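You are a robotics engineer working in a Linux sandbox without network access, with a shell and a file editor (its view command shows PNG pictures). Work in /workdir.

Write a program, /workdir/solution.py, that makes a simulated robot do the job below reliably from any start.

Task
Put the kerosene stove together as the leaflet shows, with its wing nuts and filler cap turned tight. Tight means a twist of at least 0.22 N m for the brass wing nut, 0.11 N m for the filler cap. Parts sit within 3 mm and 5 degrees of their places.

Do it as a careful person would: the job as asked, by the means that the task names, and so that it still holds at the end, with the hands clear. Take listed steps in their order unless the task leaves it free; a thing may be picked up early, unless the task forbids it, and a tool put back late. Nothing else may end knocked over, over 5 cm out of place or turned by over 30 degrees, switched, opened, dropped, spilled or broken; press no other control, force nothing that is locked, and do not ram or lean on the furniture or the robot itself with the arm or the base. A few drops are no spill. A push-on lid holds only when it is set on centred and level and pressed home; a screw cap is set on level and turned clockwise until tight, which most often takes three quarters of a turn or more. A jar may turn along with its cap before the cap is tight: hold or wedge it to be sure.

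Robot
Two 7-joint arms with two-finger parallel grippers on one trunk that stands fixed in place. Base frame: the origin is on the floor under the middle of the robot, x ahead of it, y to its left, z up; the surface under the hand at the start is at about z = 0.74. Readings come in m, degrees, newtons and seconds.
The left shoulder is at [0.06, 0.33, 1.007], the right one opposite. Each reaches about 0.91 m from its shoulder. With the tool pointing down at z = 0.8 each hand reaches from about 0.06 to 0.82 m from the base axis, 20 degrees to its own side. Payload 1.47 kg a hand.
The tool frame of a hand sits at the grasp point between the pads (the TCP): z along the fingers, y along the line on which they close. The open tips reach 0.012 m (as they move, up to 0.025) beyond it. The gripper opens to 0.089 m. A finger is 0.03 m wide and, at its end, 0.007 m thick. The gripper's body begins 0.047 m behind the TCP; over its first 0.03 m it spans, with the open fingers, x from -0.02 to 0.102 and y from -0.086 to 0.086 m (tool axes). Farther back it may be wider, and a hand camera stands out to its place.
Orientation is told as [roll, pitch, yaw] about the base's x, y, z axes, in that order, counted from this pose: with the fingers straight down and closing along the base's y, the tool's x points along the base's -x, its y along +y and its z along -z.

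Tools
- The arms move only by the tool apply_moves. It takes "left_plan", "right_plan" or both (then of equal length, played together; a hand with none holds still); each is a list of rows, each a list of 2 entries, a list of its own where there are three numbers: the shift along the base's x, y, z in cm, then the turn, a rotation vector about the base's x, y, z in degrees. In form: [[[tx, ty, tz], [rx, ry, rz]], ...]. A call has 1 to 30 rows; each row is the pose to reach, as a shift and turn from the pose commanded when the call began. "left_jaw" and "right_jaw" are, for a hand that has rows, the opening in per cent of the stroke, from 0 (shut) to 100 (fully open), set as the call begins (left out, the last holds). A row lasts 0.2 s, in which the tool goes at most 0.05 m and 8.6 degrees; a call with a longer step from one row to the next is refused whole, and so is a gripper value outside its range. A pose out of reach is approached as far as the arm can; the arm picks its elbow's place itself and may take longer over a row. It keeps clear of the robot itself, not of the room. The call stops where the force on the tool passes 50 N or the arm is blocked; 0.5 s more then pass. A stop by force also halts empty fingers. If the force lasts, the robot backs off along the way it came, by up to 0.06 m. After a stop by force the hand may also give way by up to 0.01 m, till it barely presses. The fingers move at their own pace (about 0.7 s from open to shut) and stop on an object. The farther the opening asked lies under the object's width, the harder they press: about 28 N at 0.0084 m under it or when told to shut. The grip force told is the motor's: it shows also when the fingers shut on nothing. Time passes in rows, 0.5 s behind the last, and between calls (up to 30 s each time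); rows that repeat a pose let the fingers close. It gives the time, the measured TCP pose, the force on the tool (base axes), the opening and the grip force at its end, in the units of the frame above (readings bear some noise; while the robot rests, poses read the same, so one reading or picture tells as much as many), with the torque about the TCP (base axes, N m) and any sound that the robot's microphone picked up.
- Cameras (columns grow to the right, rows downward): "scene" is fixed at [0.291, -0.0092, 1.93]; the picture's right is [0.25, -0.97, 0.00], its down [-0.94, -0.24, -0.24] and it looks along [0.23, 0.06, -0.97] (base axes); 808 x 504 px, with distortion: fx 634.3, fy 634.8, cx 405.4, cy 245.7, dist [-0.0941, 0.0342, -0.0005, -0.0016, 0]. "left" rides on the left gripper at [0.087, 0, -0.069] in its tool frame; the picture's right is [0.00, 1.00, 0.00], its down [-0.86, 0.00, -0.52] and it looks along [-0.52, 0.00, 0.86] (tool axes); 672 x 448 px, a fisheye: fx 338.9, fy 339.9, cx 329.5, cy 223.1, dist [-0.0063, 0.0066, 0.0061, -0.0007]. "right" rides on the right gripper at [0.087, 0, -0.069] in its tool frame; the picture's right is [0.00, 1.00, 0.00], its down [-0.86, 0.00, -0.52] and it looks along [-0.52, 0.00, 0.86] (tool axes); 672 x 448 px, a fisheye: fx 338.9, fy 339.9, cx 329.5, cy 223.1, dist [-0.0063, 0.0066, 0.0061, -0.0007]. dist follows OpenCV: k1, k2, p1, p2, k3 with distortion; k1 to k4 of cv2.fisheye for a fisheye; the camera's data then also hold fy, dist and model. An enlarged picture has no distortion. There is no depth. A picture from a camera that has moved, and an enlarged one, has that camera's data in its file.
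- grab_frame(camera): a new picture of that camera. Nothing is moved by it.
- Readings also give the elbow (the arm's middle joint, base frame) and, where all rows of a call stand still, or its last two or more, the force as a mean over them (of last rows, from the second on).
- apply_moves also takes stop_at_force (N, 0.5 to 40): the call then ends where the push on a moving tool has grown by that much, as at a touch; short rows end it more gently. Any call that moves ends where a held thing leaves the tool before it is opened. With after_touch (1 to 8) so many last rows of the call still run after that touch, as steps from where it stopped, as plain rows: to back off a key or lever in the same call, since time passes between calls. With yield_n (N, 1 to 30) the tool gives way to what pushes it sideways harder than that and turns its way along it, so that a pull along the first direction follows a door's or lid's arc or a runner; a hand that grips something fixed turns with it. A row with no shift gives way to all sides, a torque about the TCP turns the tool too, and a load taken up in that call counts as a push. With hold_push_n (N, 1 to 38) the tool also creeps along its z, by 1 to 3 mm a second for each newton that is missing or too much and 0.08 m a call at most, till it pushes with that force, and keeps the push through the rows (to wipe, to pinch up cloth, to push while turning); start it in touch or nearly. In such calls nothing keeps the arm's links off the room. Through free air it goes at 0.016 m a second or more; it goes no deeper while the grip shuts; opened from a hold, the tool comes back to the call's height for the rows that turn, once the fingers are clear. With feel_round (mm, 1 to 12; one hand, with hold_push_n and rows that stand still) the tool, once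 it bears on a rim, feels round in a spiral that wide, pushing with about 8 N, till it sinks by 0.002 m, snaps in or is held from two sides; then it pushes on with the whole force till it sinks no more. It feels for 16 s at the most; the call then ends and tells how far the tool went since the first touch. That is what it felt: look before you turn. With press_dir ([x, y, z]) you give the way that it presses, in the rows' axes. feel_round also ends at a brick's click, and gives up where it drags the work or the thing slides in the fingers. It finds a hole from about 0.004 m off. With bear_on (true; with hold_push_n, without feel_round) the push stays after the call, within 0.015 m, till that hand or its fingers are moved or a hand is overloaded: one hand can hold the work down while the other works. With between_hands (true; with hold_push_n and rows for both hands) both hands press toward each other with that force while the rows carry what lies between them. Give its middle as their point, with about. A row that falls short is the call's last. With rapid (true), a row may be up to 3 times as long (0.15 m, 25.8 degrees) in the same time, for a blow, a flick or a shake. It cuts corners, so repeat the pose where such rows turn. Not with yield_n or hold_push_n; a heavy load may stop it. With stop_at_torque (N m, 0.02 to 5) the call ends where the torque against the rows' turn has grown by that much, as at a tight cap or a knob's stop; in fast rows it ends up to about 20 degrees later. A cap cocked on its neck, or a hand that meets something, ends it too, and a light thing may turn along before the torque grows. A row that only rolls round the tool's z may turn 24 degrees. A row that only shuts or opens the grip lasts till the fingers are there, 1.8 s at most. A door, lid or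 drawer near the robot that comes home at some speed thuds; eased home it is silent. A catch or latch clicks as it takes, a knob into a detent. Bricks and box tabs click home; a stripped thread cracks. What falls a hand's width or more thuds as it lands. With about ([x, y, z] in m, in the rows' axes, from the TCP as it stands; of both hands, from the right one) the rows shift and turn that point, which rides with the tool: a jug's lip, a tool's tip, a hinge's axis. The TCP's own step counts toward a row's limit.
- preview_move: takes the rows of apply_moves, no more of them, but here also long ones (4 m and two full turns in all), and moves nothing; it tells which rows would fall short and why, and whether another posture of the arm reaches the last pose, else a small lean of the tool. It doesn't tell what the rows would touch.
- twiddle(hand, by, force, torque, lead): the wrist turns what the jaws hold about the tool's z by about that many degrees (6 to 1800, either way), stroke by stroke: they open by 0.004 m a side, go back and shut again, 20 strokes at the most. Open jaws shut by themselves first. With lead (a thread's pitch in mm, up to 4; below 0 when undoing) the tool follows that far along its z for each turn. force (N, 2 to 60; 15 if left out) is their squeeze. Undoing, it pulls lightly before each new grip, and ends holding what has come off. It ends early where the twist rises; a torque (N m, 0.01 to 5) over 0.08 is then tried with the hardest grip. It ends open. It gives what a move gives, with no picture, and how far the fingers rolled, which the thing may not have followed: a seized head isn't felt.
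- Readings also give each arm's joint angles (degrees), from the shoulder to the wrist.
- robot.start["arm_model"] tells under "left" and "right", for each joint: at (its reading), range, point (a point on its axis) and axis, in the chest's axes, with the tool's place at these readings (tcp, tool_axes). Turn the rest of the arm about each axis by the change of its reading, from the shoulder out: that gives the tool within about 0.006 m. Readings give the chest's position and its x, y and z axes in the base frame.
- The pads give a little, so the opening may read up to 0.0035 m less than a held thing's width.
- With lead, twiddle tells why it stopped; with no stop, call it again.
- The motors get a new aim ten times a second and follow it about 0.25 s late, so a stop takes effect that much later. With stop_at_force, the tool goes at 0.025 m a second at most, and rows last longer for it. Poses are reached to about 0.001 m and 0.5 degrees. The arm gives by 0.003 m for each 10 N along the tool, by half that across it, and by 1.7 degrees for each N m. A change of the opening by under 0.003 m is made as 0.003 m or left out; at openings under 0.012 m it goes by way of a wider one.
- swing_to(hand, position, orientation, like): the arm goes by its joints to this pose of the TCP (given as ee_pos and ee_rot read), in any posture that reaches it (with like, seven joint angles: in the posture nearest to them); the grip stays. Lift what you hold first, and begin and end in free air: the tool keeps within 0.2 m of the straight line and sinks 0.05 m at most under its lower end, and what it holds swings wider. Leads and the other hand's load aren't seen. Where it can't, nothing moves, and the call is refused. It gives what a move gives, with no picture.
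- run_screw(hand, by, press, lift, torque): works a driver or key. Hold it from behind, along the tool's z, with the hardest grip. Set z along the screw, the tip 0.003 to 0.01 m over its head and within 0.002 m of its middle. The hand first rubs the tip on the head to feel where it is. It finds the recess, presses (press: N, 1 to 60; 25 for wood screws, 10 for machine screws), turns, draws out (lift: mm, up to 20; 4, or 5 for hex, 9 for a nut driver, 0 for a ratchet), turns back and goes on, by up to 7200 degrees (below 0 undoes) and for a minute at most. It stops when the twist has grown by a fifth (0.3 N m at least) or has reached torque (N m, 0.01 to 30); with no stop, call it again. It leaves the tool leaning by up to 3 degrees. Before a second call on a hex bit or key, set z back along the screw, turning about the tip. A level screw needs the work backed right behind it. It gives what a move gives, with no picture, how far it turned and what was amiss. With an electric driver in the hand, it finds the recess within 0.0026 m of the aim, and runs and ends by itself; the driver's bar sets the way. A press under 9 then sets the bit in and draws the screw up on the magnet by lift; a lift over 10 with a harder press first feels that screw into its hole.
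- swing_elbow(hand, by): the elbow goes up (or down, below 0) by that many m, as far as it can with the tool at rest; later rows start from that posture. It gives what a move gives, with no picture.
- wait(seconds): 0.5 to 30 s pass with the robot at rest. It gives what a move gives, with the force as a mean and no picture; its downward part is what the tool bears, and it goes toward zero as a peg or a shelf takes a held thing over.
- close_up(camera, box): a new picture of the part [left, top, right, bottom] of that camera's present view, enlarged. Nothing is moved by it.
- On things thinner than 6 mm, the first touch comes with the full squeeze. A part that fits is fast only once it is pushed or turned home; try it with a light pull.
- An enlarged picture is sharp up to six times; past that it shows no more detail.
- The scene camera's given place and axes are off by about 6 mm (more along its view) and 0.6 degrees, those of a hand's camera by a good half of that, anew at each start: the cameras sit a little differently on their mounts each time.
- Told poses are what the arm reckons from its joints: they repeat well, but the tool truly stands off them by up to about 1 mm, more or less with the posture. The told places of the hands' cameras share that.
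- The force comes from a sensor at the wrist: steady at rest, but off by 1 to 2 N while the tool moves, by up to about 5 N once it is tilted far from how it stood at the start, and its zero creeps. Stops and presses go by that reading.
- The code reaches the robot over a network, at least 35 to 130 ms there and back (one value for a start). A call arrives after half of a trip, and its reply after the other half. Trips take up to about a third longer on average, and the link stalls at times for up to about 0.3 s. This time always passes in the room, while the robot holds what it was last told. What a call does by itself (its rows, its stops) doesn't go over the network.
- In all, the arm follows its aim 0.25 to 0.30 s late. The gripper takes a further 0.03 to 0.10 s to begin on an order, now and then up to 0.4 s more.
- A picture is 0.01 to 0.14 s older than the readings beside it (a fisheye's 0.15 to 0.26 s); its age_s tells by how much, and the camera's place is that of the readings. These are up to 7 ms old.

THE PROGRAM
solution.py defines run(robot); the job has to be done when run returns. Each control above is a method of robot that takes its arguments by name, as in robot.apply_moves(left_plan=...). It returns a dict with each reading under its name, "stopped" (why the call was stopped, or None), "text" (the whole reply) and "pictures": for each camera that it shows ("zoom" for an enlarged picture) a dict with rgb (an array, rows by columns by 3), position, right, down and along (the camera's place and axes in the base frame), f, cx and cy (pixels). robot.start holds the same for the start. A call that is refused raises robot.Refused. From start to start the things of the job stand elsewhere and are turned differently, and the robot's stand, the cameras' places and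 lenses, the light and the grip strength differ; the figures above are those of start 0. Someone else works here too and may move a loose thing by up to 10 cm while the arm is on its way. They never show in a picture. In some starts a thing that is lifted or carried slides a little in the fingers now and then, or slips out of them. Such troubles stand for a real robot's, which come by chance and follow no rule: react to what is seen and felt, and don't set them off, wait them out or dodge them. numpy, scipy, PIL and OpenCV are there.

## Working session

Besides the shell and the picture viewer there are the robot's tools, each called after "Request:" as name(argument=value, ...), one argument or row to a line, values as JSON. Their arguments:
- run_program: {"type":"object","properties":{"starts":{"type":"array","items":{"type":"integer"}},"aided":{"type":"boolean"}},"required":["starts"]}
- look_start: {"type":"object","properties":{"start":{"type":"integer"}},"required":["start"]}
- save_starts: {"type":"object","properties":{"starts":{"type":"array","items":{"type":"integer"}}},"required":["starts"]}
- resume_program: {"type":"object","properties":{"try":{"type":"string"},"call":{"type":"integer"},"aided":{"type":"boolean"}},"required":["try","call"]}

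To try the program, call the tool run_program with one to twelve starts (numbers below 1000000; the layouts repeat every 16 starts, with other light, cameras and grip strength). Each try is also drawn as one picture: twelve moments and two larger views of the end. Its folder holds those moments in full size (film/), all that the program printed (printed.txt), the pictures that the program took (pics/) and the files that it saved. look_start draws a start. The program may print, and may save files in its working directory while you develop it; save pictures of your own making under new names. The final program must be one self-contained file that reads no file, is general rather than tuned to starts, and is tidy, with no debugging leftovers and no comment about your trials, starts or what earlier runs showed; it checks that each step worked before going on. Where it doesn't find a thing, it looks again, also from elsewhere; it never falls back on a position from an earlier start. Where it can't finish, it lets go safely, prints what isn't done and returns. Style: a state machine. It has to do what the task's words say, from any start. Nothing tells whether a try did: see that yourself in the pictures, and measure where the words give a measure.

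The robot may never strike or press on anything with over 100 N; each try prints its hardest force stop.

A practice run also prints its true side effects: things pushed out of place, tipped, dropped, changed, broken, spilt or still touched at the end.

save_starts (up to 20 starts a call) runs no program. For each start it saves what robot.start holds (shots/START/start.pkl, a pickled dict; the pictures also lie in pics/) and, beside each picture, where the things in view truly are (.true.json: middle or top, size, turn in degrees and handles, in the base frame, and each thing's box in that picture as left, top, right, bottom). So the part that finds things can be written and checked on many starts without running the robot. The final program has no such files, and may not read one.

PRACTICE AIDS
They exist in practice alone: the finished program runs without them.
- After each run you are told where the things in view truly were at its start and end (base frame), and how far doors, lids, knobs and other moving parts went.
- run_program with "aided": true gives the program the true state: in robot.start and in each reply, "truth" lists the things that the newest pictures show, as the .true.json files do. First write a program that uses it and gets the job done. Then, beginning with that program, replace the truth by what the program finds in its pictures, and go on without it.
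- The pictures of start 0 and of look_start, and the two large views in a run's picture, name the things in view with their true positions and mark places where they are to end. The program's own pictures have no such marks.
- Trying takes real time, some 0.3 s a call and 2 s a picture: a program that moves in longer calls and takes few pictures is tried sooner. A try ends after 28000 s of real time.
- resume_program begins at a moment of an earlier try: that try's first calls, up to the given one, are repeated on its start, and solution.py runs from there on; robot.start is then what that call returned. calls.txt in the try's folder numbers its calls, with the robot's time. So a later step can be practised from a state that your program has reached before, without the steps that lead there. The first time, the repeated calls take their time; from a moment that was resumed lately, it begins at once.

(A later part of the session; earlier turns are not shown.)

Request:
run_program(
  starts=[88,89,90,91,92,93,94,95,96,97,98,99],
)

```text
start 88: the program ran to its end; ended at 1546 s after 754 calls; force stops 0; side effects: none; picture: runs/046_start88/film.png
truly, at the start (base frame, m): stove tank middle [0.505, 0.014, 0.845], turned -89.0 degrees; stove wick middle [0.376, 0.421, 0.778], turned -81.0 degrees; stove wick middle [0.381, 0.39, 0.778], turned -81.0 degrees; stove wick middle [0.385, 0.358, 0.778], turned -81.0 degrees; stove wick middle [0.39, 0.326, 0.778], turned -81.0 degrees; stove wick middle [0.395, 0.295, 0.778], turned -81.0 degrees; stove wick middle [0.4, 0.263, 0.778], turned -81.0 degrees; fuel dipstick middle [0.332, 0.453, 0.746], turned 117.0 degrees; narrow flame sleeve middle [0.397, -0.494, 0.774], turned -129.0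 degrees; flame spreader middle [0.617, -0.436, 0.754], turned -27.0 degrees; wide flame sleeve middle [0.408, -0.353, 0.779], turned -80.0 degrees; stove chimney middle [0.385, -0.186, 0.782], turned -89.0 degrees; stove top plate middle [0.618, 0.37, 0.746], turned -119.0 degrees; pan ring middle [0.594, -0.24, 0.76], turned -98.0 degrees; brass wing nut middle [0.342, -0.086, 0.749], turned -64.0 degrees; brass wing nut middle [0.314, 0.25, 0.749], turned 94.0 degrees
truly, at the end (base frame, m): stove tank middle [0.505, 0.015, 0.845], turned -89.0 degrees; stove wick middle [0.505, -0.02, 0.83], turned 93.0 degrees; stove wick middle [0.535, -0.002, 0.83], turned -32.0 degrees; stove wick middle [0.534, 0.032, 0.83], turned 31.0 degrees; stove wick middle [0.476, -0.003, 0.83], turned 31.0 degrees; fuel dipstick middle [0.553, -0.067, 0.825], turned -165.0 degrees; narrow flame sleeve middle [0.504, 0.015, 0.872], turned -129.0 degrees; flame spreader middle [0.504, 0.015, 0.912], turned -102.0 degrees; wide flame sleeve middle [0.505, 0.015, 0.877], turned -65.0 degrees; stove chimney middle [0.505, 0.015, 0.88], turned 61.0 degrees; stove top plate middle [0.504, 0.014, 0.936], turned 150.0 degrees; pan ring middle [0.496, 0.015, 0.946], turned -178.0 degrees; brass wing nut middle [0.456, 0.097, 0.942], turned -90.0 degrees; brass wing nut middle [0.458, -0.069, 0.942], turned 33.0 degrees; brass wing nut middle [0.601, 0.015, 0.942], turned 151.0 degrees; filler cap middle [0.412, 0.014, 0.811], turned 24.0 degrees
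#349 Setback: the fingers didn't close on the nut as they should.
#353 The nut stands elsewhere now.
#754 The stove is put together.

start 89: the program ran to its end; ended at 1449 s after 728 calls; force stops 0; side effects: none; picture: runs/046_start89/film.png
truly, at the start (base frame, m): stove tank middle [0.575, 0.2, 0.845], turned -90.0 degrees; stove wick middle [0.406, 0.577, 0.778], turned -86.0 degrees; stove wick middle [0.408, 0.545, 0.778], turned -86.0 degrees; stove wick middle [0.41, 0.513, 0.778], turned -86.0 degrees; stove wick middle [0.412, 0.481, 0.778], turned -86.0 degrees; stove wick middle [0.414, 0.449, 0.778], turned -86.0 degrees; stove wick middle [0.416, 0.417, 0.778], turned -86.0 degrees; fuel dipstick middle [0.477, 0.528, 0.746], turned 81.0 degrees; narrow flame sleeve middle [0.517, -0.271, 0.774], turned 130.0 degrees; flame spreader middle [0.645, -0.268, 0.754], turned 37.0 degrees; wide flame sleeve middle [0.398, -0.212, 0.779], turned 161.0 degrees; stove chimney middle [0.457, -0.006, 0.782], turned -85.0 degrees; stove top plate middle [0.68, 0.489, 0.746], turned -25.0 degrees; pan ring middle [0.65, -0.073, 0.76], turned -80.0 degrees; brass wing nut middle [0.419, 0.255, 0.749], turned 142.0 degrees; brass wing nut middle [0.498, -0.202, 0.749], turned 154.0 degrees
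truly, at the end (base frame, m): stove tank middle [0.574, 0.2, 0.845], turned -90.0 degrees; stove wick middle [0.574, 0.167, 0.83], turned -93.0 degrees; stove wick middle [0.604, 0.183, 0.83], turned 164.0 degrees; stove wick middle [0.604, 0.217, 0.83], turned 35.0 degrees; stove wick middle [0.545, 0.183, 0.83], turned -151.0 degrees; fuel dipstick middle [0.621, 0.118, 0.825], turned 134.0 degrees; narrow flame sleeve middle [0.575, 0.201, 0.872], turned 70.0 degrees; flame spreader middle [0.575, 0.201, 0.912], turned -158.0 degrees; wide flame sleeve middle [0.574, 0.201, 0.877], turned 129.0 degrees; stove chimney middle [0.574, 0.201, 0.88], turned 82.0 degrees; stove top plate middle [0.574, 0.199, 0.936], turned 30.0 degrees; pan ring middle [0.572, 0.192, 0.946], turned -107.0 degrees; brass wing nut middle [0.67, 0.2, 0.942], turned 151.0 degrees; brass wing nut middle [0.526, 0.118, 0.942], turned -141.0 degrees; brass wing nut middle [0.527, 0.284, 0.942], turned -78.0 degrees; filler cap middle [0.481, 0.201, 0.811], turned 137.0 degrees
#728 The stove is put together.

start 90: the program ran to its end; ended at 1167 s after 496 calls; force stops 0; side effects: none; picture: runs/046_start90/film.png
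truly, at the start (base frame, m): stove tank middle [0.564, 0.116, 0.845], turned -97.0 degrees; stove wick middle [0.362, 0.513, 0.778], turned -85.0 degrees; stove wick middle [0.364, 0.481, 0.778], turned -85.0 degrees; stove wick middle [0.367, 0.449, 0.778], turned -85.0 degrees; stove wick middle [0.369, 0.417, 0.778], turned -85.0 degrees; stove wick middle [0.372, 0.385, 0.778], turned -85.0 degrees; stove wick middle [0.374, 0.353, 0.778], turned -85.0 degrees; fuel dipstick middle [0.318, -0.029, 0.746], turned -74.0 degrees; narrow flame sleeve middle [0.593, -0.286, 0.774], turned 74.0 degrees; flame spreader middle [0.447, -0.374, 0.754], turned 18.0 degrees; wide flame sleeve middle [0.386, -0.229, 0.779], turned 103.0 degrees; stove chimney middle [0.408, -0.094, 0.782], turned -178.0 degrees; stove top plate middle [0.595, 0.439, 0.746], turned 95.0 degrees; pan ring middle [0.601, -0.128, 0.76], turned -85.0 degrees; brass wing nut middle [0.36, 0.247, 0.749], turned -164.0 degrees; brass wing nut middle [0.356, 0.197, 0.749], turned -23.0 degrees
truly, at the end (base frame, m): stove tank middle [0.564, 0.116, 0.845], turned -97.0 degrees; stove wick middle [0.56, 0.082, 0.83], turned -97.0 degrees; stove wick middle [0.591, 0.096, 0.83], turned -38.0 degrees; stove wick middle [0.595, 0.13, 0.83], turned -157.0 degrees; stove wick middle [0.568, 0.15, 0.83], turned -93.0 degrees; stove wick middle [0.536, 0.137, 0.83], turned 144.0 degrees; stove wick middle [0.462, 0.267, 0.77], turned -158.0 degrees; fuel dipstick middle [0.318, -0.029, 0.746], turned -74.0 degrees; narrow flame sleeve middle [0.593, -0.286, 0.774], turned 74.0 degrees; flame spreader middle [0.447, -0.374, 0.754], turned 18.0 degrees; wide flame sleeve middle [0.386, -0.229, 0.779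], turned 103.0 degrees; stove chimney middle [0.408, -0.094, 0.782], turned -178.0 degrees; stove top plate middle [0.595, 0.439, 0.746], turned 95.0 degrees; pan ring middle [0.601, -0.128, 0.76], turned -85.0 degrees; brass wing nut middle [0.36, 0.247, 0.749], turned -164.0 degrees; brass wing nut middle [0.356, 0.197, 0.749], turned -23.0 degrees
#150 Setback: the left hand was stopped on its way (stopped in row 13 (left hand): the held thing left the tool; the commanded pose is now the measured one).
solution.py:1930: UserWarning: Gimbal lock detected. Setting third angle to zero since it is not possible to uniquely determine all angles.
  for entry in search(kind, looks, views, self.bench.things, window, self.missing(kind))]
#210 Looking again for the wick.
#252 Looking again for the wick.
#288 Looking again for the wick.
#329 Looking again for the wick.
#383 Looking again for the wick.
#418 Looking again for the wick.
#460 Looking again for the wick.
#496 Not done: wick, dipstick, cap, narrow sleeve, spreader, wide sleeve, chimney, plate, nut, nut, nut, pan ring.

start 91: the program ran to its end; ended at 1701 s after 827 calls; force stops 0; side effects: none; picture: runs/046_start91/film.png
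truly, at the start (base frame, m): stove tank middle [0.714, 0.162, 0.845], turned -89.0 degrees; stove wick middle [0.561, 0.54, 0.778], turned -94.0 degrees; stove wick middle [0.559, 0.508, 0.778], turned -94.0 degrees; stove wick middle [0.557, 0.476, 0.778], turned -94.0 degrees; stove wick middle [0.555, 0.444, 0.778], turned -94.0 degrees; stove wick middle [0.552, 0.412, 0.778], turned -94.0 degrees; stove wick middle [0.55, 0.38, 0.778], turned -94.0 degrees; fuel dipstick middle [0.513, 0.386, 0.746], turned -9.0 degrees; narrow flame sleeve middle [0.635, -0.354, 0.774], turned -13.0 degrees; flame spreader middle [0.773, -0.327, 0.754], turned -127.0 degrees; wide flame sleeve middle [0.589, -0.207, 0.779], turned -80.0 degrees; stove chimney middle [0.619, -0.061, 0.782], turned -93.0 degrees; stove top plate middle [0.755, 0.42, 0.746], turned -90.0 degrees; pan ring middle [0.814, -0.156, 0.76], turned -93.0 degrees; brass wing nut middle [0.682, 0.583, 0.749], turned -80.0 degrees; brass wing nut middle [0.559, 0.249, 0.749], turned 36.0 degrees
truly, at the end (base frame, m): stove tank middle [0.606, 0.169, 0.845], turned -89.0 degrees; stove wick middle [0.607, 0.135, 0.83], turned -89.0 degrees; stove wick middle [0.636, 0.152, 0.83], turned 150.0 degrees; stove wick middle [0.636, 0.187, 0.83], turned -150.0 degrees; stove wick middle [0.606, 0.203, 0.83], turned -90.0 degrees; stove wick middle [0.576, 0.186, 0.83], turned 150.0 degrees; stove wick middle [0.577, 0.152, 0.83], turned -149.0 degrees; fuel dipstick middle [0.654, 0.088, 0.825], turned 165.0 degrees; narrow flame sleeve middle [0.606, 0.169, 0.872], turned 122.0 degrees; flame spreader middle [0.606, 0.17, 0.912], turned -126.0 degrees; wide flame sleeve middle [0.607, 0.17, 0.877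], turned 55.0 degrees; stove chimney middle [0.606, 0.169, 0.88], turned -108.0 degrees; stove top plate middle [0.606, 0.168, 0.936], turned -89.0 degrees; pan ring middle [0.613, 0.162, 0.946], turned -36.0 degrees; brass wing nut middle [0.702, 0.17, 0.942], turned -114.0 degrees; brass wing nut middle [0.557, 0.252, 0.942], turned 43.0 degrees
#461 Setback: the fingers didn't close on the nut as they should.
#465 The nut stands elsewhere now.
#827 The stove is put together.

start 92: the program ran to its end; ended at 368 s after 173 calls; force stops 0; side effects: none; picture: runs/046_start92/film.png
truly, at the start (base frame, m): stove tank middle [0.545, 0.228, 0.845], turned -83.0 degrees; stove wick middle [0.373, 0.567, 0.778], turned -89.0 degrees; stove wick middle [0.374, 0.535, 0.778], turned -89.0 degrees; stove wick middle [0.374, 0.503, 0.778], turned -89.0 degrees; stove wick middle [0.374, 0.471, 0.778], turned -89.0 degrees; stove wick middle [0.375, 0.439, 0.778], turned -89.0 degrees; stove wick middle [0.375, 0.407, 0.778], turned -89.0 degrees; fuel dipstick middle [0.37, 0.65, 0.746], turned 61.0 degrees; narrow flame sleeve middle [0.487, -0.241, 0.774], turned -174.0 degrees; flame spreader middle [0.673, -0.234, 0.754], turned 25.0 degrees; wide flame sleeve middle [0.392, -0.136, 0.779], turned -112.0 degrees; stove chimney middle [0.386, 0.014, 0.782], turned -97.0 degrees; stove top plate middle [0.581, 0.501, 0.746], turned 93.0 degrees; pan ring middle [0.6, -0.036, 0.76], turned 102.0 degrees; brass wing nut middle [0.387, 0.212, 0.749], turned -109.0 degrees; brass wing nut middle [0.43, 0.556, 0.749], turned -87.0 degrees
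truly, at the end (base frame, m): stove tank middle [0.545, 0.228, 0.845], turned -83.0 degrees; stove wick middle [0.549, 0.194, 0.83], turned -49.0 degrees; stove wick middle [0.576, 0.214, 0.83], turned 161.0 degrees; stove wick middle [0.571, 0.248, 0.83], turned -113.0 degrees; stove wick middle [0.54, 0.262, 0.83], turned -96.0 degrees; stove wick middle [0.423, 0.339, 0.744], turned 159.0 degrees; stove wick middle [0.514, 0.241, 0.83], turned -15.0 degrees; fuel dipstick middle [0.37, 0.65, 0.746], turned 61.0 degrees; narrow flame sleeve middle [0.487, -0.241, 0.774], turned -174.0 degrees; flame spreader middle [0.673, -0.234, 0.754], turned 25.0 degrees; wide flame sleeve middle [0.392, -0.136, 0.779], turned -112.0 degrees; stove chimney middle [0.386, 0.014, 0.782], turned -97.0 degrees; stove top plate middle [0.581, 0.501, 0.746], turned 93.0 degrees; pan ring middle [0.6, -0.036, 0.76], turned 102.0 degrees; brass wing nut middle [0.387, 0.212, 0.749], turned -109.0 degrees; brass wing nut middle [0.43, 0.556, 0.749], turned -87.0 degrees
#129 Setback: the left hand was stopped on its way (stopped in row 12 (left hand): the held thing left the tool; the commanded pose is now the measured one).
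solution.py:1930: UserWarning: Gimbal lock detected. Setting third angle to zero since it is not possible to uniquely determine all angles.
  for entry in search(kind, looks, views, self.bench.things, window, self.missing(kind))]
#161 Setback: no hand can bring the wick to its place.
#163 Setback: no hand can bring the wick to its place.
#165 Setback: no hand can bring the wick to its place.
#167 Setback: no hand can bring the wick to its place.
#168 Setback: no hand can bring the wick to its place.
#169 Setback: no hand can bring the wick to its place.
#170 Setback: no hand can bring the wick to its place.
#171 Setback: no hand can bring the wick to its place.
#173 Not done: wick, dipstick, cap, narrow sleeve, spreader, wide sleeve, chimney, plate, nut, nut, nut, pan ring.

start 93: the program ran to its end; ended at 1838 s after 880 calls; force stops 0; side effects: none; picture: runs/046_start93/film.png
truly, at the start (base frame, m): stove tank middle [0.575, 0.05, 0.845], turned -90.0 degrees; stove wick middle [0.442, 0.409, 0.778], turned -95.0 degrees; stove wick middle [0.439, 0.377, 0.778], turned -95.0 degrees; stove wick middle [0.437, 0.345, 0.778], turned -95.0 degrees; stove wick middle [0.434, 0.313, 0.778], turned -95.0 degrees; stove wick middle [0.431, 0.282, 0.778], turned -95.0 degrees; stove wick middle [0.428, 0.25, 0.778], turned -95.0 degrees; fuel dipstick middle [0.375, 0.341, 0.746], turned -1.0 degrees; narrow flame sleeve middle [0.61, -0.355, 0.774], turned -68.0 degrees; flame spreader middle [0.635, -0.485, 0.754], turned 152.0 degrees; wide flame sleeve middle [0.429, -0.325, 0.779], turned -57.0 degrees; stove chimney middle [0.454, -0.149, 0.782], turned -95.0 degrees; stove top plate middle [0.626, 0.346, 0.746], turned -98.0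 degrees; pan ring middle [0.665, -0.178, 0.76], turned -88.0 degrees; brass wing nut middle [0.427, 0.153, 0.749], turned 93.0 degrees; brass wing nut middle [0.426, 0.11, 0.749], turned 170.0 degrees
truly, at the end (base frame, m): stove tank middle [0.571, 0.058, 0.845], turned -88.0 degrees; stove wick middle [0.572, 0.023, 0.83], turned -90.0 degrees; stove wick middle [0.6, 0.042, 0.83], turned 151.0 degrees; stove wick middle [0.599, 0.076, 0.83], turned 21.0 degrees; stove wick middle [0.569, 0.092, 0.83], turned 76.0 degrees; stove wick middle [0.54, 0.073, 0.83], turned 151.0 degrees; stove wick middle [0.542, 0.039, 0.83], turned -13.0 degrees; fuel dipstick middle [0.621, -0.022, 0.825], turned -148.0 degrees; narrow flame sleeve middle [0.571, 0.057, 0.872], turned -81.0 degrees; flame spreader middle [0.571, 0.057, 0.912], turned -103.0 degrees; wide flame sleeve middle [0.571, 0.058, 0.877], turned -116.0 degrees; stove chimney middle [0.571, 0.057, 0.88], turned -2.0 degrees; stove top plate middle [0.57, 0.058, 0.936], turned -87.0 degrees; pan ring middle [0.578, 0.053, 0.946], turned -34.0 degrees; brass wing nut middle [0.526, -0.027, 0.942], turned -145.0 degrees; brass wing nut middle [0.519, 0.139, 0.942], turned -76.0 degrees
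#63 Setback: the nut didn't come up with the hand.
#338 Setback: the right hand was stopped on its way (stopped in row 6 (right hand): the held thing left the tool; the commanded pose is now the measured one).
#453 Setback: the fingers didn't close on the plate as they should.
#458 Setback: the plate isn't where it was.
#472 The rack stands elsewhere now.
#482 Setback: the plate wouldn't slide (stopped in row 13 (left hand): the held thing left the tool; the commanded pose is now the measured one).
#880 The stove is put together.

start 94: the program ran to its end; ended at 1431 s after 724 calls; force stops 0; side effects: none; picture: runs/046_start94/film.png
truly, at the start (base frame, m): stove tank middle [0.653, 0.205, 0.845], turned -92.0 degrees; stove wick middle [0.411, 0.544, 0.778], turned -93.0 degrees; stove wick middle [0.41, 0.512, 0.778], turned -93.0 degrees; stove wick middle [0.408, 0.48, 0.778], turned -93.0 degrees; stove wick middle [0.406, 0.448, 0.778], turned -93.0 degrees; stove wick middle [0.405, 0.416, 0.778], turned -93.0 degrees; stove wick middle [0.403, 0.384, 0.778], turned -93.0 degrees; fuel dipstick middle [0.387, 0.653, 0.746], turned -76.0 degrees; narrow flame sleeve middle [0.557, -0.304, 0.774], turned -111.0 degrees; flame spreader middle [0.669, -0.262, 0.754], turned 165.0 degrees; wide flame sleeve middle [0.48, -0.134, 0.779], turned 87.0 degrees; stove chimney middle [0.434, 0.031, 0.782], turned -94.0 degrees; stove top plate middle [0.606, 0.599, 0.746], turned 174.0 degrees; pan ring middle [0.651, -0.027, 0.76], turned -93.0 degrees; brass wing nut middle [0.697, 0.364, 0.749], turned 173.0 degrees; brass wing nut middle [0.451, 0.18, 0.749], turned 140.0 degrees
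truly, at the end (base frame, m): stove tank middle [0.613, 0.217, 0.845], turned -95.0 degrees; stove wick middle [0.611, 0.183, 0.83], turned -93.0 degrees; stove wick middle [0.641, 0.198, 0.83], turned 177.0 degrees; stove wick middle [0.582, 0.203, 0.83], turned -149.0 degrees; fuel dipstick middle [0.653, 0.132, 0.825], turned 160.0 degrees; narrow flame sleeve middle [0.614, 0.217, 0.872], turned 19.0 degrees; flame spreader middle [0.614, 0.218, 0.912], turned -65.0 degrees; wide flame sleeve middle [0.614, 0.217, 0.877], turned 53.0 degrees; stove chimney middle [0.613, 0.217, 0.88], turned -7.0 degrees; stove top plate middle [0.613, 0.216, 0.936], turned 145.0 degrees; pan ring middle [0.609, 0.208, 0.946], turned -113.0 degrees; brass wing nut middle [0.709, 0.21, 0.942], turned -21.0 degrees; brass wing nut middle [0.572, 0.304, 0.942], turned -92.0 degrees; brass wing nut middle [0.559, 0.138, 0.942], turned -142.0 degrees; filler cap middle [0.521, 0.225, 0.811], turned -147.0 degrees; wick block middle [0.407, 0.454, 0.755], turned -93.0 degrees
#724 The stove is put together.

start 95: the program ran to its end; ended at 1515 s after 876 calls; force stops 0; side effects: none; picture: runs/046_start95/film.png
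truly, at the start (base frame, m): stove tank middle [0.555, 0.1, 0.845], turned -94.0 degrees; stove wick middle [0.375, 0.454, 0.778], turned -90.0 degrees; stove wick middle [0.375, 0.422, 0.778], turned -90.0 degrees; stove wick middle [0.375, 0.39, 0.778], turned -90.0 degrees; stove wick middle [0.375, 0.358, 0.778], turned -90.0 degrees; stove wick middle [0.375, 0.326, 0.778], turned -90.0 degrees; stove wick middle [0.374, 0.294, 0.778], turned -90.0 degrees; fuel dipstick middle [0.318, 0.053, 0.746], turned -107.0 degrees; narrow flame sleeve middle [0.542, -0.413, 0.774], turned 172.0 degrees; flame spreader middle [0.427, -0.222, 0.754], turned 98.0 degrees; wide flame sleeve middle [0.42, -0.347, 0.779], turned -128.0 degrees; stove chimney middle [0.403, -0.1, 0.782], turned -90.0 degrees; stove top plate middle [0.579, 0.407, 0.746], turned -68.0 degrees; pan ring middle [0.594, -0.148, 0.76], turned -92.0 degrees; brass wing nut middle [0.36, 0.183, 0.749], turned -176.0 degrees; brass wing nut middle [0.312, 0.343, 0.749], turned 98.0 degrees
truly, at the end (base frame, m): stove tank middle [0.555, 0.1, 0.845], turned -94.0 degrees; fuel dipstick middle [0.596, 0.015, 0.825], turned -171.0 degrees; narrow flame sleeve middle [0.555, 0.1, 0.872], turned 123.0 degrees; flame spreader middle [0.555, 0.1, 0.912], turned -176.0 degrees; wide flame sleeve middle [0.554, 0.1, 0.877], turned 19.0 degrees; stove chimney middle [0.555, 0.1, 0.88], turned -20.0 degrees; stove top plate middle [0.556, 0.1, 0.936], turned 26.0 degrees; pan ring middle [0.594, -0.148, 0.76], turned -92.0 degrees; brass wing nut middle [0.322, -0.006, 0.749], turned -150.0 degrees; brass wing nut middle [0.311, 0.081, 0.749], turned 0.0 degrees; brass wing nut middle [0.66, 0.108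, 0.942], turned -138.0 degrees; filler cap middle [0.462, 0.106, 0.811], turned 178.0 degrees; wick block middle [0.375, 0.364, 0.755], turned -90.0 degrees
#194 Setback: the fingers didn't close on the cap as they should.
#198 The cap stands elsewhere now.
#415 Setback: the nut slipped out of the fingers.
#524 Setback: the nut doesn't go into its place.
#574 Setback: the nut doesn't go into its place.
#638 Setback: the nut doesn't go into its place.
#688 Setback: the nut doesn't go into its place.
#752 Setback: the nut doesn't go into its place.
#802 Setback: the nut doesn't go into its place.
#866 Setback: the nut doesn't go into its place.
#876 Not done: nut, nut, nut, pan ring.

start 96: the program ran to its end; ended at 1270 s after 565 calls; force stops 0; side effects: stove inner on the floor; picture: runs/046_start96/film.png
truly, at the start (base frame, m): stove tank middle [0.564, 0.18, 0.845], turned -74.0 degrees; stove wick middle [0.374, 0.5, 0.778], turned -93.0 degrees; stove wick middle [0.372, 0.468, 0.778], turned -93.0 degrees; stove wick middle [0.371, 0.436, 0.778], turned -93.0 degrees; stove wick middle [0.369, 0.404, 0.778], turned -93.0 degrees; stove wick middle [0.368, 0.372, 0.778], turned -93.0 degrees; stove wick middle [0.366, 0.34, 0.778], turned -93.0 degrees; fuel dipstick middle [0.347, 0.596, 0.746], turned -128.0 degrees; narrow flame sleeve middle [0.434, -0.197, 0.774], turned -118.0 degrees; flame spreader middle [0.531, -0.257, 0.754], turned 176.0 degrees; wide flame sleeve middle [0.505, -0.381, 0.779], turned 106.0 degrees; stove chimney middle [0.384, -0.048, 0.782], turned -88.0 degrees; stove top plate middle [0.565, 0.492, 0.746], turned 102.0 degrees; pan ring middle [0.605, -0.1, 0.76], turned -84.0 degrees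; brass wing nut middle [0.392, 0.222, 0.749], turned -74.0 degrees; brass wing nut middle [0.366, 0.089, 0.749], turned -141.0 degrees
truly, at the end (base frame, m): stove tank middle [0.564, 0.18, 0.845], turned -74.0 degrees; stove wick middle [0.573, 0.148, 0.83], turned -75.0 degrees; stove wick middle [0.597, 0.172, 0.83], turned 171.0 degrees; stove wick middle [0.588, 0.205, 0.83], turned -133.0 degrees; stove wick middle [0.555, 0.213, 0.83], turned 107.0 degrees; stove wick middle [0.531, 0.189, 0.83], turned 167.0 degrees; stove wick middle [0.54, 0.156, 0.83], turned 166.0 degrees; fuel dipstick middle [0.632, 0.114, 0.825], turned -179.0 degrees; narrow flame sleeve middle [0.259, -0.482, 0.026], turned 51.0 degrees; flame spreader middle [0.531, -0.257, 0.754], turned 176.0 degrees; wide flame sleeve middle [0.514, -0.403, 0.779], turned 111.0 degrees; stove chimney middle [0.384, -0.048, 0.782], turned -88.0 degrees; stove top plate middle [0.565, 0.492, 0.746], turned 102.0 degrees; pan ring middle [0.605, -0.1, 0.76], turned -84.0 degrees; brass wing nut middle [0.392, 0.222, 0.749], turned -74.0 degrees; brass wing nut middle [0.366, 0.089, 0.749], turned -141.0 degrees
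#271 Setback: the left hand was stopped on its way (stopped in row 5 (left hand): the held thing left the tool; the commanded pose is now the measured one).
solution.py:1930: UserWarning: Gimbal lock detected. Setting third angle to zero since it is not possible to uniquely determine all angles.
  for entry in search(kind, looks, views, self.bench.things, window, self.missing(kind))]
#342 Looking again for the narrow sleeve.
#376 Looking again for the narrow sleeve.
#400 Looking again for the narrow sleeve.
#434 Looking again for the narrow sleeve.
#466 Looking again for the narrow sleeve.
#500 Looking again for the narrow sleeve.
#532 Looking again for the narrow sleeve.
#565 Not done: narrow sleeve, spreader, wide sleeve, chimney, plate, nut, nut, nut, pan ring.

start 97: the program ran to its end; ended at 1656 s after 790 calls; force stops 0; side effects: none; picture: runs/046_start97/film.png
truly, at the start (base frame, m): stove tank middle [0.411, 0.009, 0.845], turned -88.0 degrees; stove wick middle [0.299, 0.357, 0.778], turned -89.0 degrees; stove wick middle [0.299, 0.325, 0.778], turned -89.0 degrees; stove wick middle [0.299, 0.293, 0.778], turned -89.0 degrees; stove wick middle [0.3, 0.261, 0.778], turned -89.0 degrees; stove wick middle [0.3, 0.229, 0.778], turned -89.0 degrees; stove wick middle [0.3, 0.197, 0.778], turned -89.0 degrees; fuel dipstick middle [0.233, 0.414, 0.746], turned -82.0 degrees; narrow flame sleeve middle [0.406, -0.406, 0.774], turned 67.0 degrees; flame spreader middle [0.501, -0.43, 0.754], turned 51.0 degrees; wide flame sleeve middle [0.284, -0.437, 0.779], turned -92.0 degrees; stove chimney middle [0.301, -0.273, 0.782], turned -112.0 degrees; stove top plate middle [0.553, 0.31, 0.746], turned -166.0 degrees; pan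 ring middle [0.518, -0.229, 0.76], turned -84.0 degrees; brass wing nut middle [0.301, 0.428, 0.749], turned -2.0 degrees; brass wing nut middle [0.243, 0.109, 0.749], turned -87.0 degrees
truly, at the end (base frame, m): stove tank middle [0.411, 0.009, 0.845], turned -89.0 degrees; stove wick middle [0.411, -0.025, 0.83], turned 92.0 degrees; stove wick middle [0.441, -0.008, 0.83], turned 141.0 degrees; stove wick middle [0.41, 0.043, 0.83], turned -86.0 degrees; stove wick middle [0.381, -0.009, 0.83], turned -149.0 degrees; fuel dipstick middle [0.46, -0.072, 0.825], turned -47.0 degrees; narrow flame sleeve middle [0.41, 0.009, 0.872], turned -21.0 degrees; flame spreader middle [0.411, 0.009, 0.912], turned -7.0 degrees; wide flame sleeve middle [0.41, 0.009, 0.877], turned -134.0 degrees; stove chimney middle [0.411, 0.009, 0.88], turned -169.0 degrees; stove top plate middle [0.41, 0.01, 0.936], turned 151.0 degrees; pan ring middle [0.409, 0.001, 0.946], turned -107.0 degrees; brass wing nut middle [0.361, 0.091, 0.942], turned -76.0 degrees; brass wing nut middle [0.507, 0.011, 0.942], turned 162.0 degrees; brass wing nut middle [0.365, -0.076, 0.942], turned -137.0 degrees; filler cap middle [0.318, 0.006, 0.811], turned 104.0 degrees
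#186 Setback: the fingers didn't close on the dipstick as they should.
#190 The dipstick stands elsewhere now.
#196 Setback: the fingers didn't close on the dipstick as they should.
#200 The dipstick stands elsewhere now.
#790 The stove is put together.

start 98: the program ran to its end; ended at 910 s after 461 calls; force stops 0; side effects: none; picture: runs/046_start98/film.png
truly, at the start (base frame, m): stove tank middle [0.638, 0.077, 0.845], turned 178.0 degrees; stove wick middle [0.441, 0.343, 0.778], turned -89.0 degrees; stove wick middle [0.441, 0.311, 0.778], turned -89.0 degrees; stove wick middle [0.442, 0.279, 0.778], turned -89.0 degrees; stove wick middle [0.443, 0.247, 0.778], turned -89.0 degrees; stove wick middle [0.443, 0.215, 0.778], turned -89.0 degrees; stove wick middle [0.444, 0.183, 0.778], turned -89.0 degrees; fuel dipstick middle [0.36, 0.344, 0.745], turned 79.0 degrees; narrow flame sleeve middle [0.561, -0.472, 0.774], turned 175.0 degrees; flame spreader middle [0.66, -0.419, 0.754], turned 173.0 degrees; wide flame sleeve middle [0.469, -0.335, 0.779], turned 19.0 degrees; stove chimney middle [0.42, -0.188, 0.782], turned 166.0 degrees; stove top plate middle [0.71, 0.405, 0.746], turned -116.0 degrees; pan ring middle [0.651, -0.25, 0.76], turned 6.0 degrees; brass wing nut middle [0.409, 0.017, 0.749], turned 39.0 degrees; brass wing nut middle [0.483, 0.007, 0.749], turned -67.0 degrees
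truly, at the end (base frame, m): stove tank middle [0.615, 0.109, 0.845], turned -177.0 degrees; stove wick middle [0.634, 0.08, 0.83], turned 122.0 degrees; stove wick middle [0.597, 0.137, 0.83], turned -72.0 degrees; fuel dipstick middle [0.536, 0.058, 0.825], turned 123.0 degrees; narrow flame sleeve middle [0.615, 0.109, 0.872], turned -46.0 degrees; flame spreader middle [0.615, 0.109, 0.912], turned -49.0 degrees; wide flame sleeve middle [0.615, 0.109, 0.877], turned 9.0 degrees; stove chimney middle [0.615, 0.108, 0.88], turned -85.0 degrees; stove top plate middle [0.613, 0.109, 0.944], turned -177.0 degrees; pan ring middle [0.651, -0.25, 0.76], turned 6.0 degrees; brass wing nut middle [0.409, 0.017, 0.749], turned 39.0 degrees; brass wing nut middle [0.383, -0.143, 0.749], turned 0.0 degrees; brass wing nut middle [0.407, -0.051, 0.749], turned -58.0 degrees; filler cap middle [0.611, 0.202, 0.811], turned -10.0 degrees
#90 Setback: the tank isn't where it was.
#459 Setback: the tank was moved.
#460 Looking again for the plate.
#460 Looking again for the plate.
#460 Looking again for the plate.
#460 Looking again for the plate.
#460 Looking again for the plate.
#460 Looking again for the plate.
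#460 Looking again for the plate.
#461 Not done: plate, nut, nut, nut, pan ring.

start 99: the program ran to its end; ended at 1694 s after 828 calls; force stops 0; side effects: none; picture: runs/046_start99/film.png
truly, at the start (base frame, m): stove tank middle [0.725, 0.15, 0.845], turned -90.0 degrees; stove wick middle [0.571, 0.518, 0.778], turned -80.0 degrees; stove wick middle [0.577, 0.487, 0.778], turned -80.0 degrees; stove wick middle [0.582, 0.455, 0.778], turned -80.0 degrees; stove wick middle [0.588, 0.424, 0.778], turned -80.0 degrees; stove wick middle [0.594, 0.393, 0.778], turned -80.0 degrees; stove wick middle [0.6, 0.361, 0.778], turned -80.0 degrees; fuel dipstick middle [0.707, 0.34, 0.746], turned -172.0 degrees; narrow flame sleeve middle [0.627, -0.341, 0.774], turned 107.0 degrees; flame spreader middle [0.779, -0.343, 0.754], turned 126.0 degrees; wide flame sleeve middle [0.614, -0.222, 0.779], turned 15.0 degrees; stove chimney middle [0.607, -0.066, 0.782], turned -82.0 degrees; stove top plate middle [0.787, 0.519, 0.746], turned -178.0 degrees; pan ring middle [0.814, -0.116, 0.76], turned -94.0 degrees; brass wing nut middle [0.84, 0.329, 0.749], turned -114.0 degrees; brass wing nut middle [0.558, 0.276, 0.749], turned -144.0 degrees
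truly, at the end (base frame, m): stove tank middle [0.601, 0.157, 0.845], turned -90.0 degrees; stove wick middle [0.601, 0.123, 0.83], turned -98.0 degrees; stove wick middle [0.631, 0.14, 0.83], turned 149.0 degrees; stove wick middle [0.631, 0.174, 0.83], turned -151.0 degrees; stove wick middle [0.601, 0.191, 0.83], turned 90.0 degrees; stove wick middle [0.572, 0.174, 0.83], turned -37.0 degrees; stove wick middle [0.572, 0.14, 0.83], turned 30.0 degrees; fuel dipstick middle [0.649, 0.076, 0.825], turned 165.0 degrees; narrow flame sleeve middle [0.601, 0.158, 0.872], turned -118.0 degrees; flame spreader middle [0.6, 0.159, 0.912], turned 141.0 degrees; wide flame sleeve middle [0.601, 0.157, 0.877], turned 115.0 degrees; stove chimney middle [0.602, 0.157, 0.88], turned -112.0 degrees; stove top plate middle [0.602, 0.157, 0.936], turned -90.0 degrees; pan ring middle [0.609, 0.151, 0.946], turned -35.0 degrees; brass wing nut middle [0.553, 0.24, 0.942], turned -180.0 degrees; brass wing nut middle [0.554, 0.074, 0.942], turned -59.0 degrees
#271 The pan ring stands elsewhere now.
#828 The stove is put together.
```

```bash
cd /workdir; for d in runs/046_*; do [ -d $d/kept ] || cp -al $d/pics $d/kept; done; cp -r src bak/src_ctx12; wc src/*; cat src/a_geometry.py
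```

```text
   341   1684  13544 src/a_geometry.py
   315   2143  14868 src/b_parts.py
   445   3063  23834 src/c_vision.py
   223   1297  11453 src/d_arm.py
   160    885   7540 src/e_bench.py
   319   2097  18819 src/f_planner.py
   558   2997  27615 src/g_task.py
  2361  14166 117673 total
"""Puts the kerosene stove together with a two-armed robot.

The hand cameras find every part by its colour and then fit its edges to a model of it. A small planner
chooses hand, grip and path. A state machine works through the leaflet and checks each step before the next.
Lengths are in metres (in the shape tables in millimetres), angles in degrees, poses are 4 x 4 matrices.
"""
import copy
import functools
import itertools
import math
from dataclasses import dataclass, replace
from enum import Enum

import cv2
import numpy as np
from scipy.spatial.transform import Rotation

MM = 0.001
TABLE = 0.74


class Trouble(Exception):
    """A step did not work out; the text says why."""


class NoWay(Trouble):
    """A hand can't get to where it is to go, and hasn't moved."""


# ---------------------------------------------------------------------------------------------- geometry

def frame(position=(0, 0, 0), roll=0.0, pitch=0.0, yaw=0.0):
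    """The pose, or the stack of poses, at a position and turned about the base's x, y and z in that order."""
    angles = np.stack(np.broadcast_arrays(roll, pitch, yaw), -1)
    shape = np.broadcast_shapes(angles.shape, np.shape(position))[:-1]
    pose = np.zeros(shape + (4, 4))
    turns = Rotation.from_euler("xyz", angles.reshape(-1, 3), degrees=True).as_matrix()
    pose[..., :3, :3] = turns.reshape(angles.shape + (3,))
    pose[..., :3, 3] = position
    pose[..., 3, 3] = 1
    return pose


def twist(vector):
    """The pose that shifts by vector[:3] and turns by the rotation vector vector[3:]."""
    pose = np.eye(4)
    pose[:3, :3] = cv2.Rodrigues(np.radians(np.asarray(vector[3:], float)))[0]
    pose[:3, 3] = vector[:3]
    return pose


def shifted(pose, x=0.0, y=0.0, z=0.0):
    """The pose moved along the base's axes."""
    return frame((x, y, z)) @ pose


def carry(pose, points):
    return points @ np.swapaxes(pose[..., :3, :3], -1, -2) + pose[..., None, :3, 3]


def step_between(start, end):
    """The shift and the rotation vector, in the base's axes, that lead from one pose to another."""
    turn = Rotation.from_matrix(end[..., :3, :3] @ np.swapaxes(start[..., :3, :3], -1, -2))
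    return end[..., :3, 3] - start[..., :3, 3], turn.as_rotvec(degrees=True)


def length(vectors):
    return np.linalg.norm(vectors, axis=-1)


def unit(vectors):
    return vectors / np.maximum(length(vectors), 1e-12)[..., None]


def dot(a, b):
    return (a * b).sum(-1)


def wrap(angle, period=360.0):
    return (angle + period / 2) % period - period / 2


def bearing(vector):
    return np.degrees(np.arctan2(vector[..., 1], vector[..., 0]))


def polar(radius, angle):
    return radius * math.cos(math.radians(angle)), radius * math.sin(math.radians(angle))


def around(point, half):
    """The corners of a level square about the point."""
    return point[:2] - half, point[:2] + half


def lean(pose):
    """The angle between a pose's z axis and the base's."""
    return np.degrees(np.arccos(np.clip(pose[..., 2, 2], -1, 1)))


def tilt(pose):
    """The angle between a tool's fingers and straight down."""
    return 180 - lean(pose)


inverse = np.linalg.inv
FINGERS_DOWN = frame(pitch=180)


def tool_pose(position, roll=0.0, pitch=0.0, yaw=0.0):
    return frame(position, roll, pitch, yaw) @ FINGERS_DOWN


def tool_angles(pose):
    return Rotation.from_matrix((pose @ FINGERS_DOWN)[..., :3, :3]).as_euler("xyz", degrees=True)


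def span(low, high, step):
    return np.linspace(low, high, max(2, math.ceil(abs(high - low) / step) + 1))


class Tube:
    """An upright hollow or solid cylinder."""

    def __init__(self, outer, inner, low, high, at=(0, 0)):
        self.outer, self.inner, self.low, self.high = np.array([outer, inner, low, high]) * MM
        self.at = np.array(at) * MM

    def distance(self, points):
        radius = np.hypot(points[..., 0] - self.at[0], points[..., 1] - self.at[1])
        across = np.maximum(radius - self.outer, self.inner - radius) if self.inner else radius - self.outer
        along = np.maximum(points[..., 2] - self.high, self.low - points[..., 2])
        return np.hypot(np.maximum(across, 0), np.maximum(along, 0)) + np.minimum(np.maximum(across, along), 0)

    def hides(self, points, rays, reach):
        """Whether the rays that leave the points meet the tube within their reach."""
        flat, way = points[:, :2] - self.at, rays[:, :2]
        square = np.maximum(dot(way, way), 1e-12)
        nearest = -dot(flat, way) / square
        miss = dot(flat, flat) - nearest ** 2 * square
        outer = np.sqrt(np.maximum((self.outer - 0.3 * MM) ** 2 - miss, 0) / square)
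        inner = np.sqrt(np.maximum((self.inner + 0.3 * MM) ** 2 - miss, 0) / square) * (self.inner > 0)
        rise = np.where(np.abs(rays[:, 2]) < 1e-9, 1e-9, rays[:, 2])
        levels = (np.array([[self.low + 0.2 * MM], [self.high - 0.2 * MM]]) - points[:, 2]) / rise
        first, last = np.maximum(levels.min(0), MM), np.minimum(levels.max(0), reach)
        return ((np.minimum(last, nearest - inner) > np.maximum(first, nearest - outer))
                | (np.minimum(last, nearest + outer) > np.maximum(first, nearest + inner)))

    def skin(self, step):
        rings = [(self.outer, z) for z in span(self.low, self.high, step)]
        rings += [(r, z) for r in span(self.inner, self.outer, step)[:-1] for z in (self.low, self.high)]
        return np.array([(*(self.at + polar(r, angle)), z) for r, z in rings
                         for angle in np.linspace(0, 360, int(6.3 * r / step) + 6, endpoint=False)])


class Box:
    """A box given by its extents, turned about z."""

    def __init__(self, xs, ys, zs, yaw=0):
        extents = np.sort(np.array([xs, ys, zs]) * MM)
        self.half = (extents[:, 1] - extents[:, 0]) / 2
        self.pose = frame(yaw=yaw) @ frame(extents.mean(1))

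    def local(self, points):
        return (points - self.pose[:3, 3]) @ self.pose[:3, :3]

    def distance(self, points):
        beyond = np.abs(self.local(points)) - self.half
        return length(np.maximum(beyond, 0)) + np.minimum(beyond.max(-1), 0)

    def hides(self, points, rays, reach):
        start, way = self.local(points), rays @ self.pose[:3, :3]
        way = np.where(np.abs(way) < 1e-9, 1e-9, way)
        walls = np.stack([(sign * (self.half - 0.3 * MM) - start) / way for sign in (-1, 1)])
        return np.minimum(walls.max(0).min(1), reach) > np.maximum(walls.min(0).max(1), MM)

    def skin(self, step):
        grid = np.array(list(itertools.product(*(span(-half, half, step) for half in self.half))))
        return carry(self.pose, grid[(np.abs(grid) > self.half - 1e-9).any(1)])


def circle(radius, z, at=(0, 0)):
    """An edge, as sample points with their tangents."""
    angles = np.linspace(0, 2 * np.pi, int(24 + 1.1 * radius), endpoint=False)
    cos, sin = np.cos(angles), np.sin(angles)
    points = np.stack([at[0] + radius * cos, at[1] + radius * sin, z + 0 * cos], 1) * MM
    return np.hstack([points, np.stack([-sin, cos, 0 * cos], 1)])


def polyline(*corners, yaw=0, step=3.0):
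    """An edge, as sample points with their tangents."""
    corners = carry(frame(yaw=yaw), np.array(corners, float))
    return np.array([np.r_[(a + (b - a) * share) * MM, unit(b - a)] for a, b in zip(corners, corners[1:])
                     for count in [math.ceil(length(b - a) / step)] for share in (np.arange(count) + 0.5) / count])


class Flank:
    """The side of a cylinder or cone, whose outline depends on where it is seen from."""

    def __init__(self, radii, heights, at=(0, 0)):
        shares = np.linspace(0, 1, 4 + int(abs(heights[1] - heights[0]) / 4))[:, None]
        self.radii = (radii[0] + (radii[1] - radii[0]) * shares) * MM
        self.heights = (heights[0] + (heights[1] - heights[0]) * shares) * MM
        self.slope = (radii[1] - radii[0]) / (heights[1] - heights[0])
        self.at = np.array(at) * MM

    def outline(self, eye):
        offset = eye[:2] - self.at
        cosine = (self.radii[0, 0] + self.slope * (eye[2] - self.heights[0, 0])) / max(length(offset), 1e-9)
        if abs(cosine) > 0.9:
            return np.zeros((0, 6))
        edges = []
        for side in (-1, 1):
            out = np.array(polar(1, bearing(offset) + side * math.degrees(math.acos(cosine))))
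            tangent = np.tile(unit(np.r_[self.slope * out, 1]), (len(self.radii), 1))
            edges.append(np.hstack([self.at + self.radii * out, self.heights, tangent]))
        return np.vstack(edges)


class Shoulder:
    """The round corner between two flanks, given by three points of the profile; it shows where it is the outline."""

    def __init__(self, *profile):
        self.slopes = np.diff(profile, axis=0)
        self.edge = circle(*profile[1])

    def outline(self, eye):
        sight = eye - self.edge[:, :3]
        outward = dot(unit(self.edge[:, :2]), sight[:, :2])
        below, above = (outward * rise - sight[:, 2] * run for run, rise in self.slopes)
        return self.edge[below * above < 0]


def lathe(*profile):
    """The flanks and shoulders of a round part, from its profile as pairs of radius and height."""
    flanks = [Flank((a[0], b[0]), (a[1] + 1, b[1] - 1)) for a, b in zip(profile, profile[1:]) if b[1] - a[1] > 5]
    return flanks + [Shoulder(*corner) for corner in zip(profile, profile[1:], profile[2:])]


class Shape:
    """Solids, for what a thing fills and hides, and edges, for what a camera sees of it.

    It looks the same again after a turn about z by its period; a round shape has none. It is found by its heart.
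    """

    def __init__(self, solids, edges=(), flanks=(), period=None, step=7 * MM, heart=None):
        self.solids, self.flanks, self.period = solids, flanks, period
        self.edges = np.vstack([np.zeros((0, 6)), *edges])
        self.skin = np.vstack([solid.skin(step) for solid in solids])
        self.radius = length(self.skin[:, :2]).max()
        self.bounds = self.skin.min(0), self.skin.max(0)
        self.middle = np.mean(self.bounds, 0)
        self.heart = np.array([0, 0, heart or self.middle[2]])
        self.reach = length(self.skin - self.middle).max()


@dataclass(eq=False)
class Thing:
    kind: str
    shape: Shape
    pose: np.ndarray

    @property
    def position(self):
        return self.pose[:3, 3]

    @property
    def middle(self):
        return self.pose[:3, :3] @ self.shape.middle + self.position

    @property
    def standing(self):
        return lean(self.pose) < 45

    @property
    def spot(self):
        """The level frame on the table under the heart; a lying thing's top points along its x."""
        heart = self.pose[:3, :3] @ self.shape.heart + self.position
        return frame((*heart[:2], TABLE), yaw=bearing(self.pose[:3, 2 if abs(self.pose[2, 2]) < 0.9 else 0]))

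    @property
    def top(self):
        return self.pose[:3, 2] * self.shape.bounds[1][2] + self.position

    @property
    def skin(self):
        return carry(self.pose, self.shape.skin)

    @property
    def edges(self):
        return carry(self.pose, self.shape.edges[:, :3])

    def at(self, pose):
        return Thing(self.kind, self.shape, pose)

    def extent(self, margin):
        """The lowest and the highest corner of an upright box round the thing."""
        half = np.abs(self.pose[:3, :3]) @ (self.shape.bounds[1] - self.shape.middle) + margin
        return self.middle - half, self.middle + half

    def distance(self, points, within=0.05):
        """How far the points are from the thing, told up to a limit."""
        local = (points - self.position) @ self.pose[:3, :3]
        near = ((local > self.shape.bounds[0] - within) & (local < self.shape.bounds[1] + within)).all(-1)
        distances = np.full(near.shape, within)
        if near.any():
            local = local[near]
            distances[near] = np.minimum(within, np.min([solid.distance(local) for solid in self.shape.solids], 0))
        return distances

    def hides(self, points, rays, reach):
        inward = inverse(self.pose)
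        points, rays = carry(inward, points), rays @ inward[:3, :3].T
        return np.any([solid.hides(points, rays, reach) for solid in self.shape.solids], 0)

    def joined(self, parts):
        """The thing with the parts on it, as one thing to look at."""
        parts = [part.at(inverse(self.pose) @ part.pose) for part in parts]
        shape = copy.copy(self.shape)
        shape.solids = shape.solids + parts
        shape.edges = np.vstack([shape.edges] + [
            np.hstack([part.edges, part.shape.edges[:, 3:] @ part.pose[:3, :3].T]) for part in parts])
        return Thing(self.kind, shape, self.pose)


def overlaps(thing, others):
    """Whether the thing reaches into one of the others, or is one of them seen twice."""
    return any(other.distance(thing.skin).min() < -4 * MM
               or (other.kind == thing.kind and length(other.middle - thing.middle) < 8 * MM) for other in others)


def hidden(points, eyes, blockers):
    """Whether one of the blockers stands between each point and its eye."""
    points, eyes = np.broadcast_arrays(points, eyes)
    rays, reach, blocked = unit(eyes - points), length(eyes - points), np.zeros(len(points), bool)
    for blocker in blockers:
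        along = np.clip(dot(blocker.middle - points, rays), 0, reach)
        near = ~blocked & (length(points + along[:, None] * rays - blocker.middle) < 1.2 * blocker.shape.reach)
        if near.any():
            blocked[near] = blocker.hides(points[near], rays[near], reach[near])
    return blocked
```

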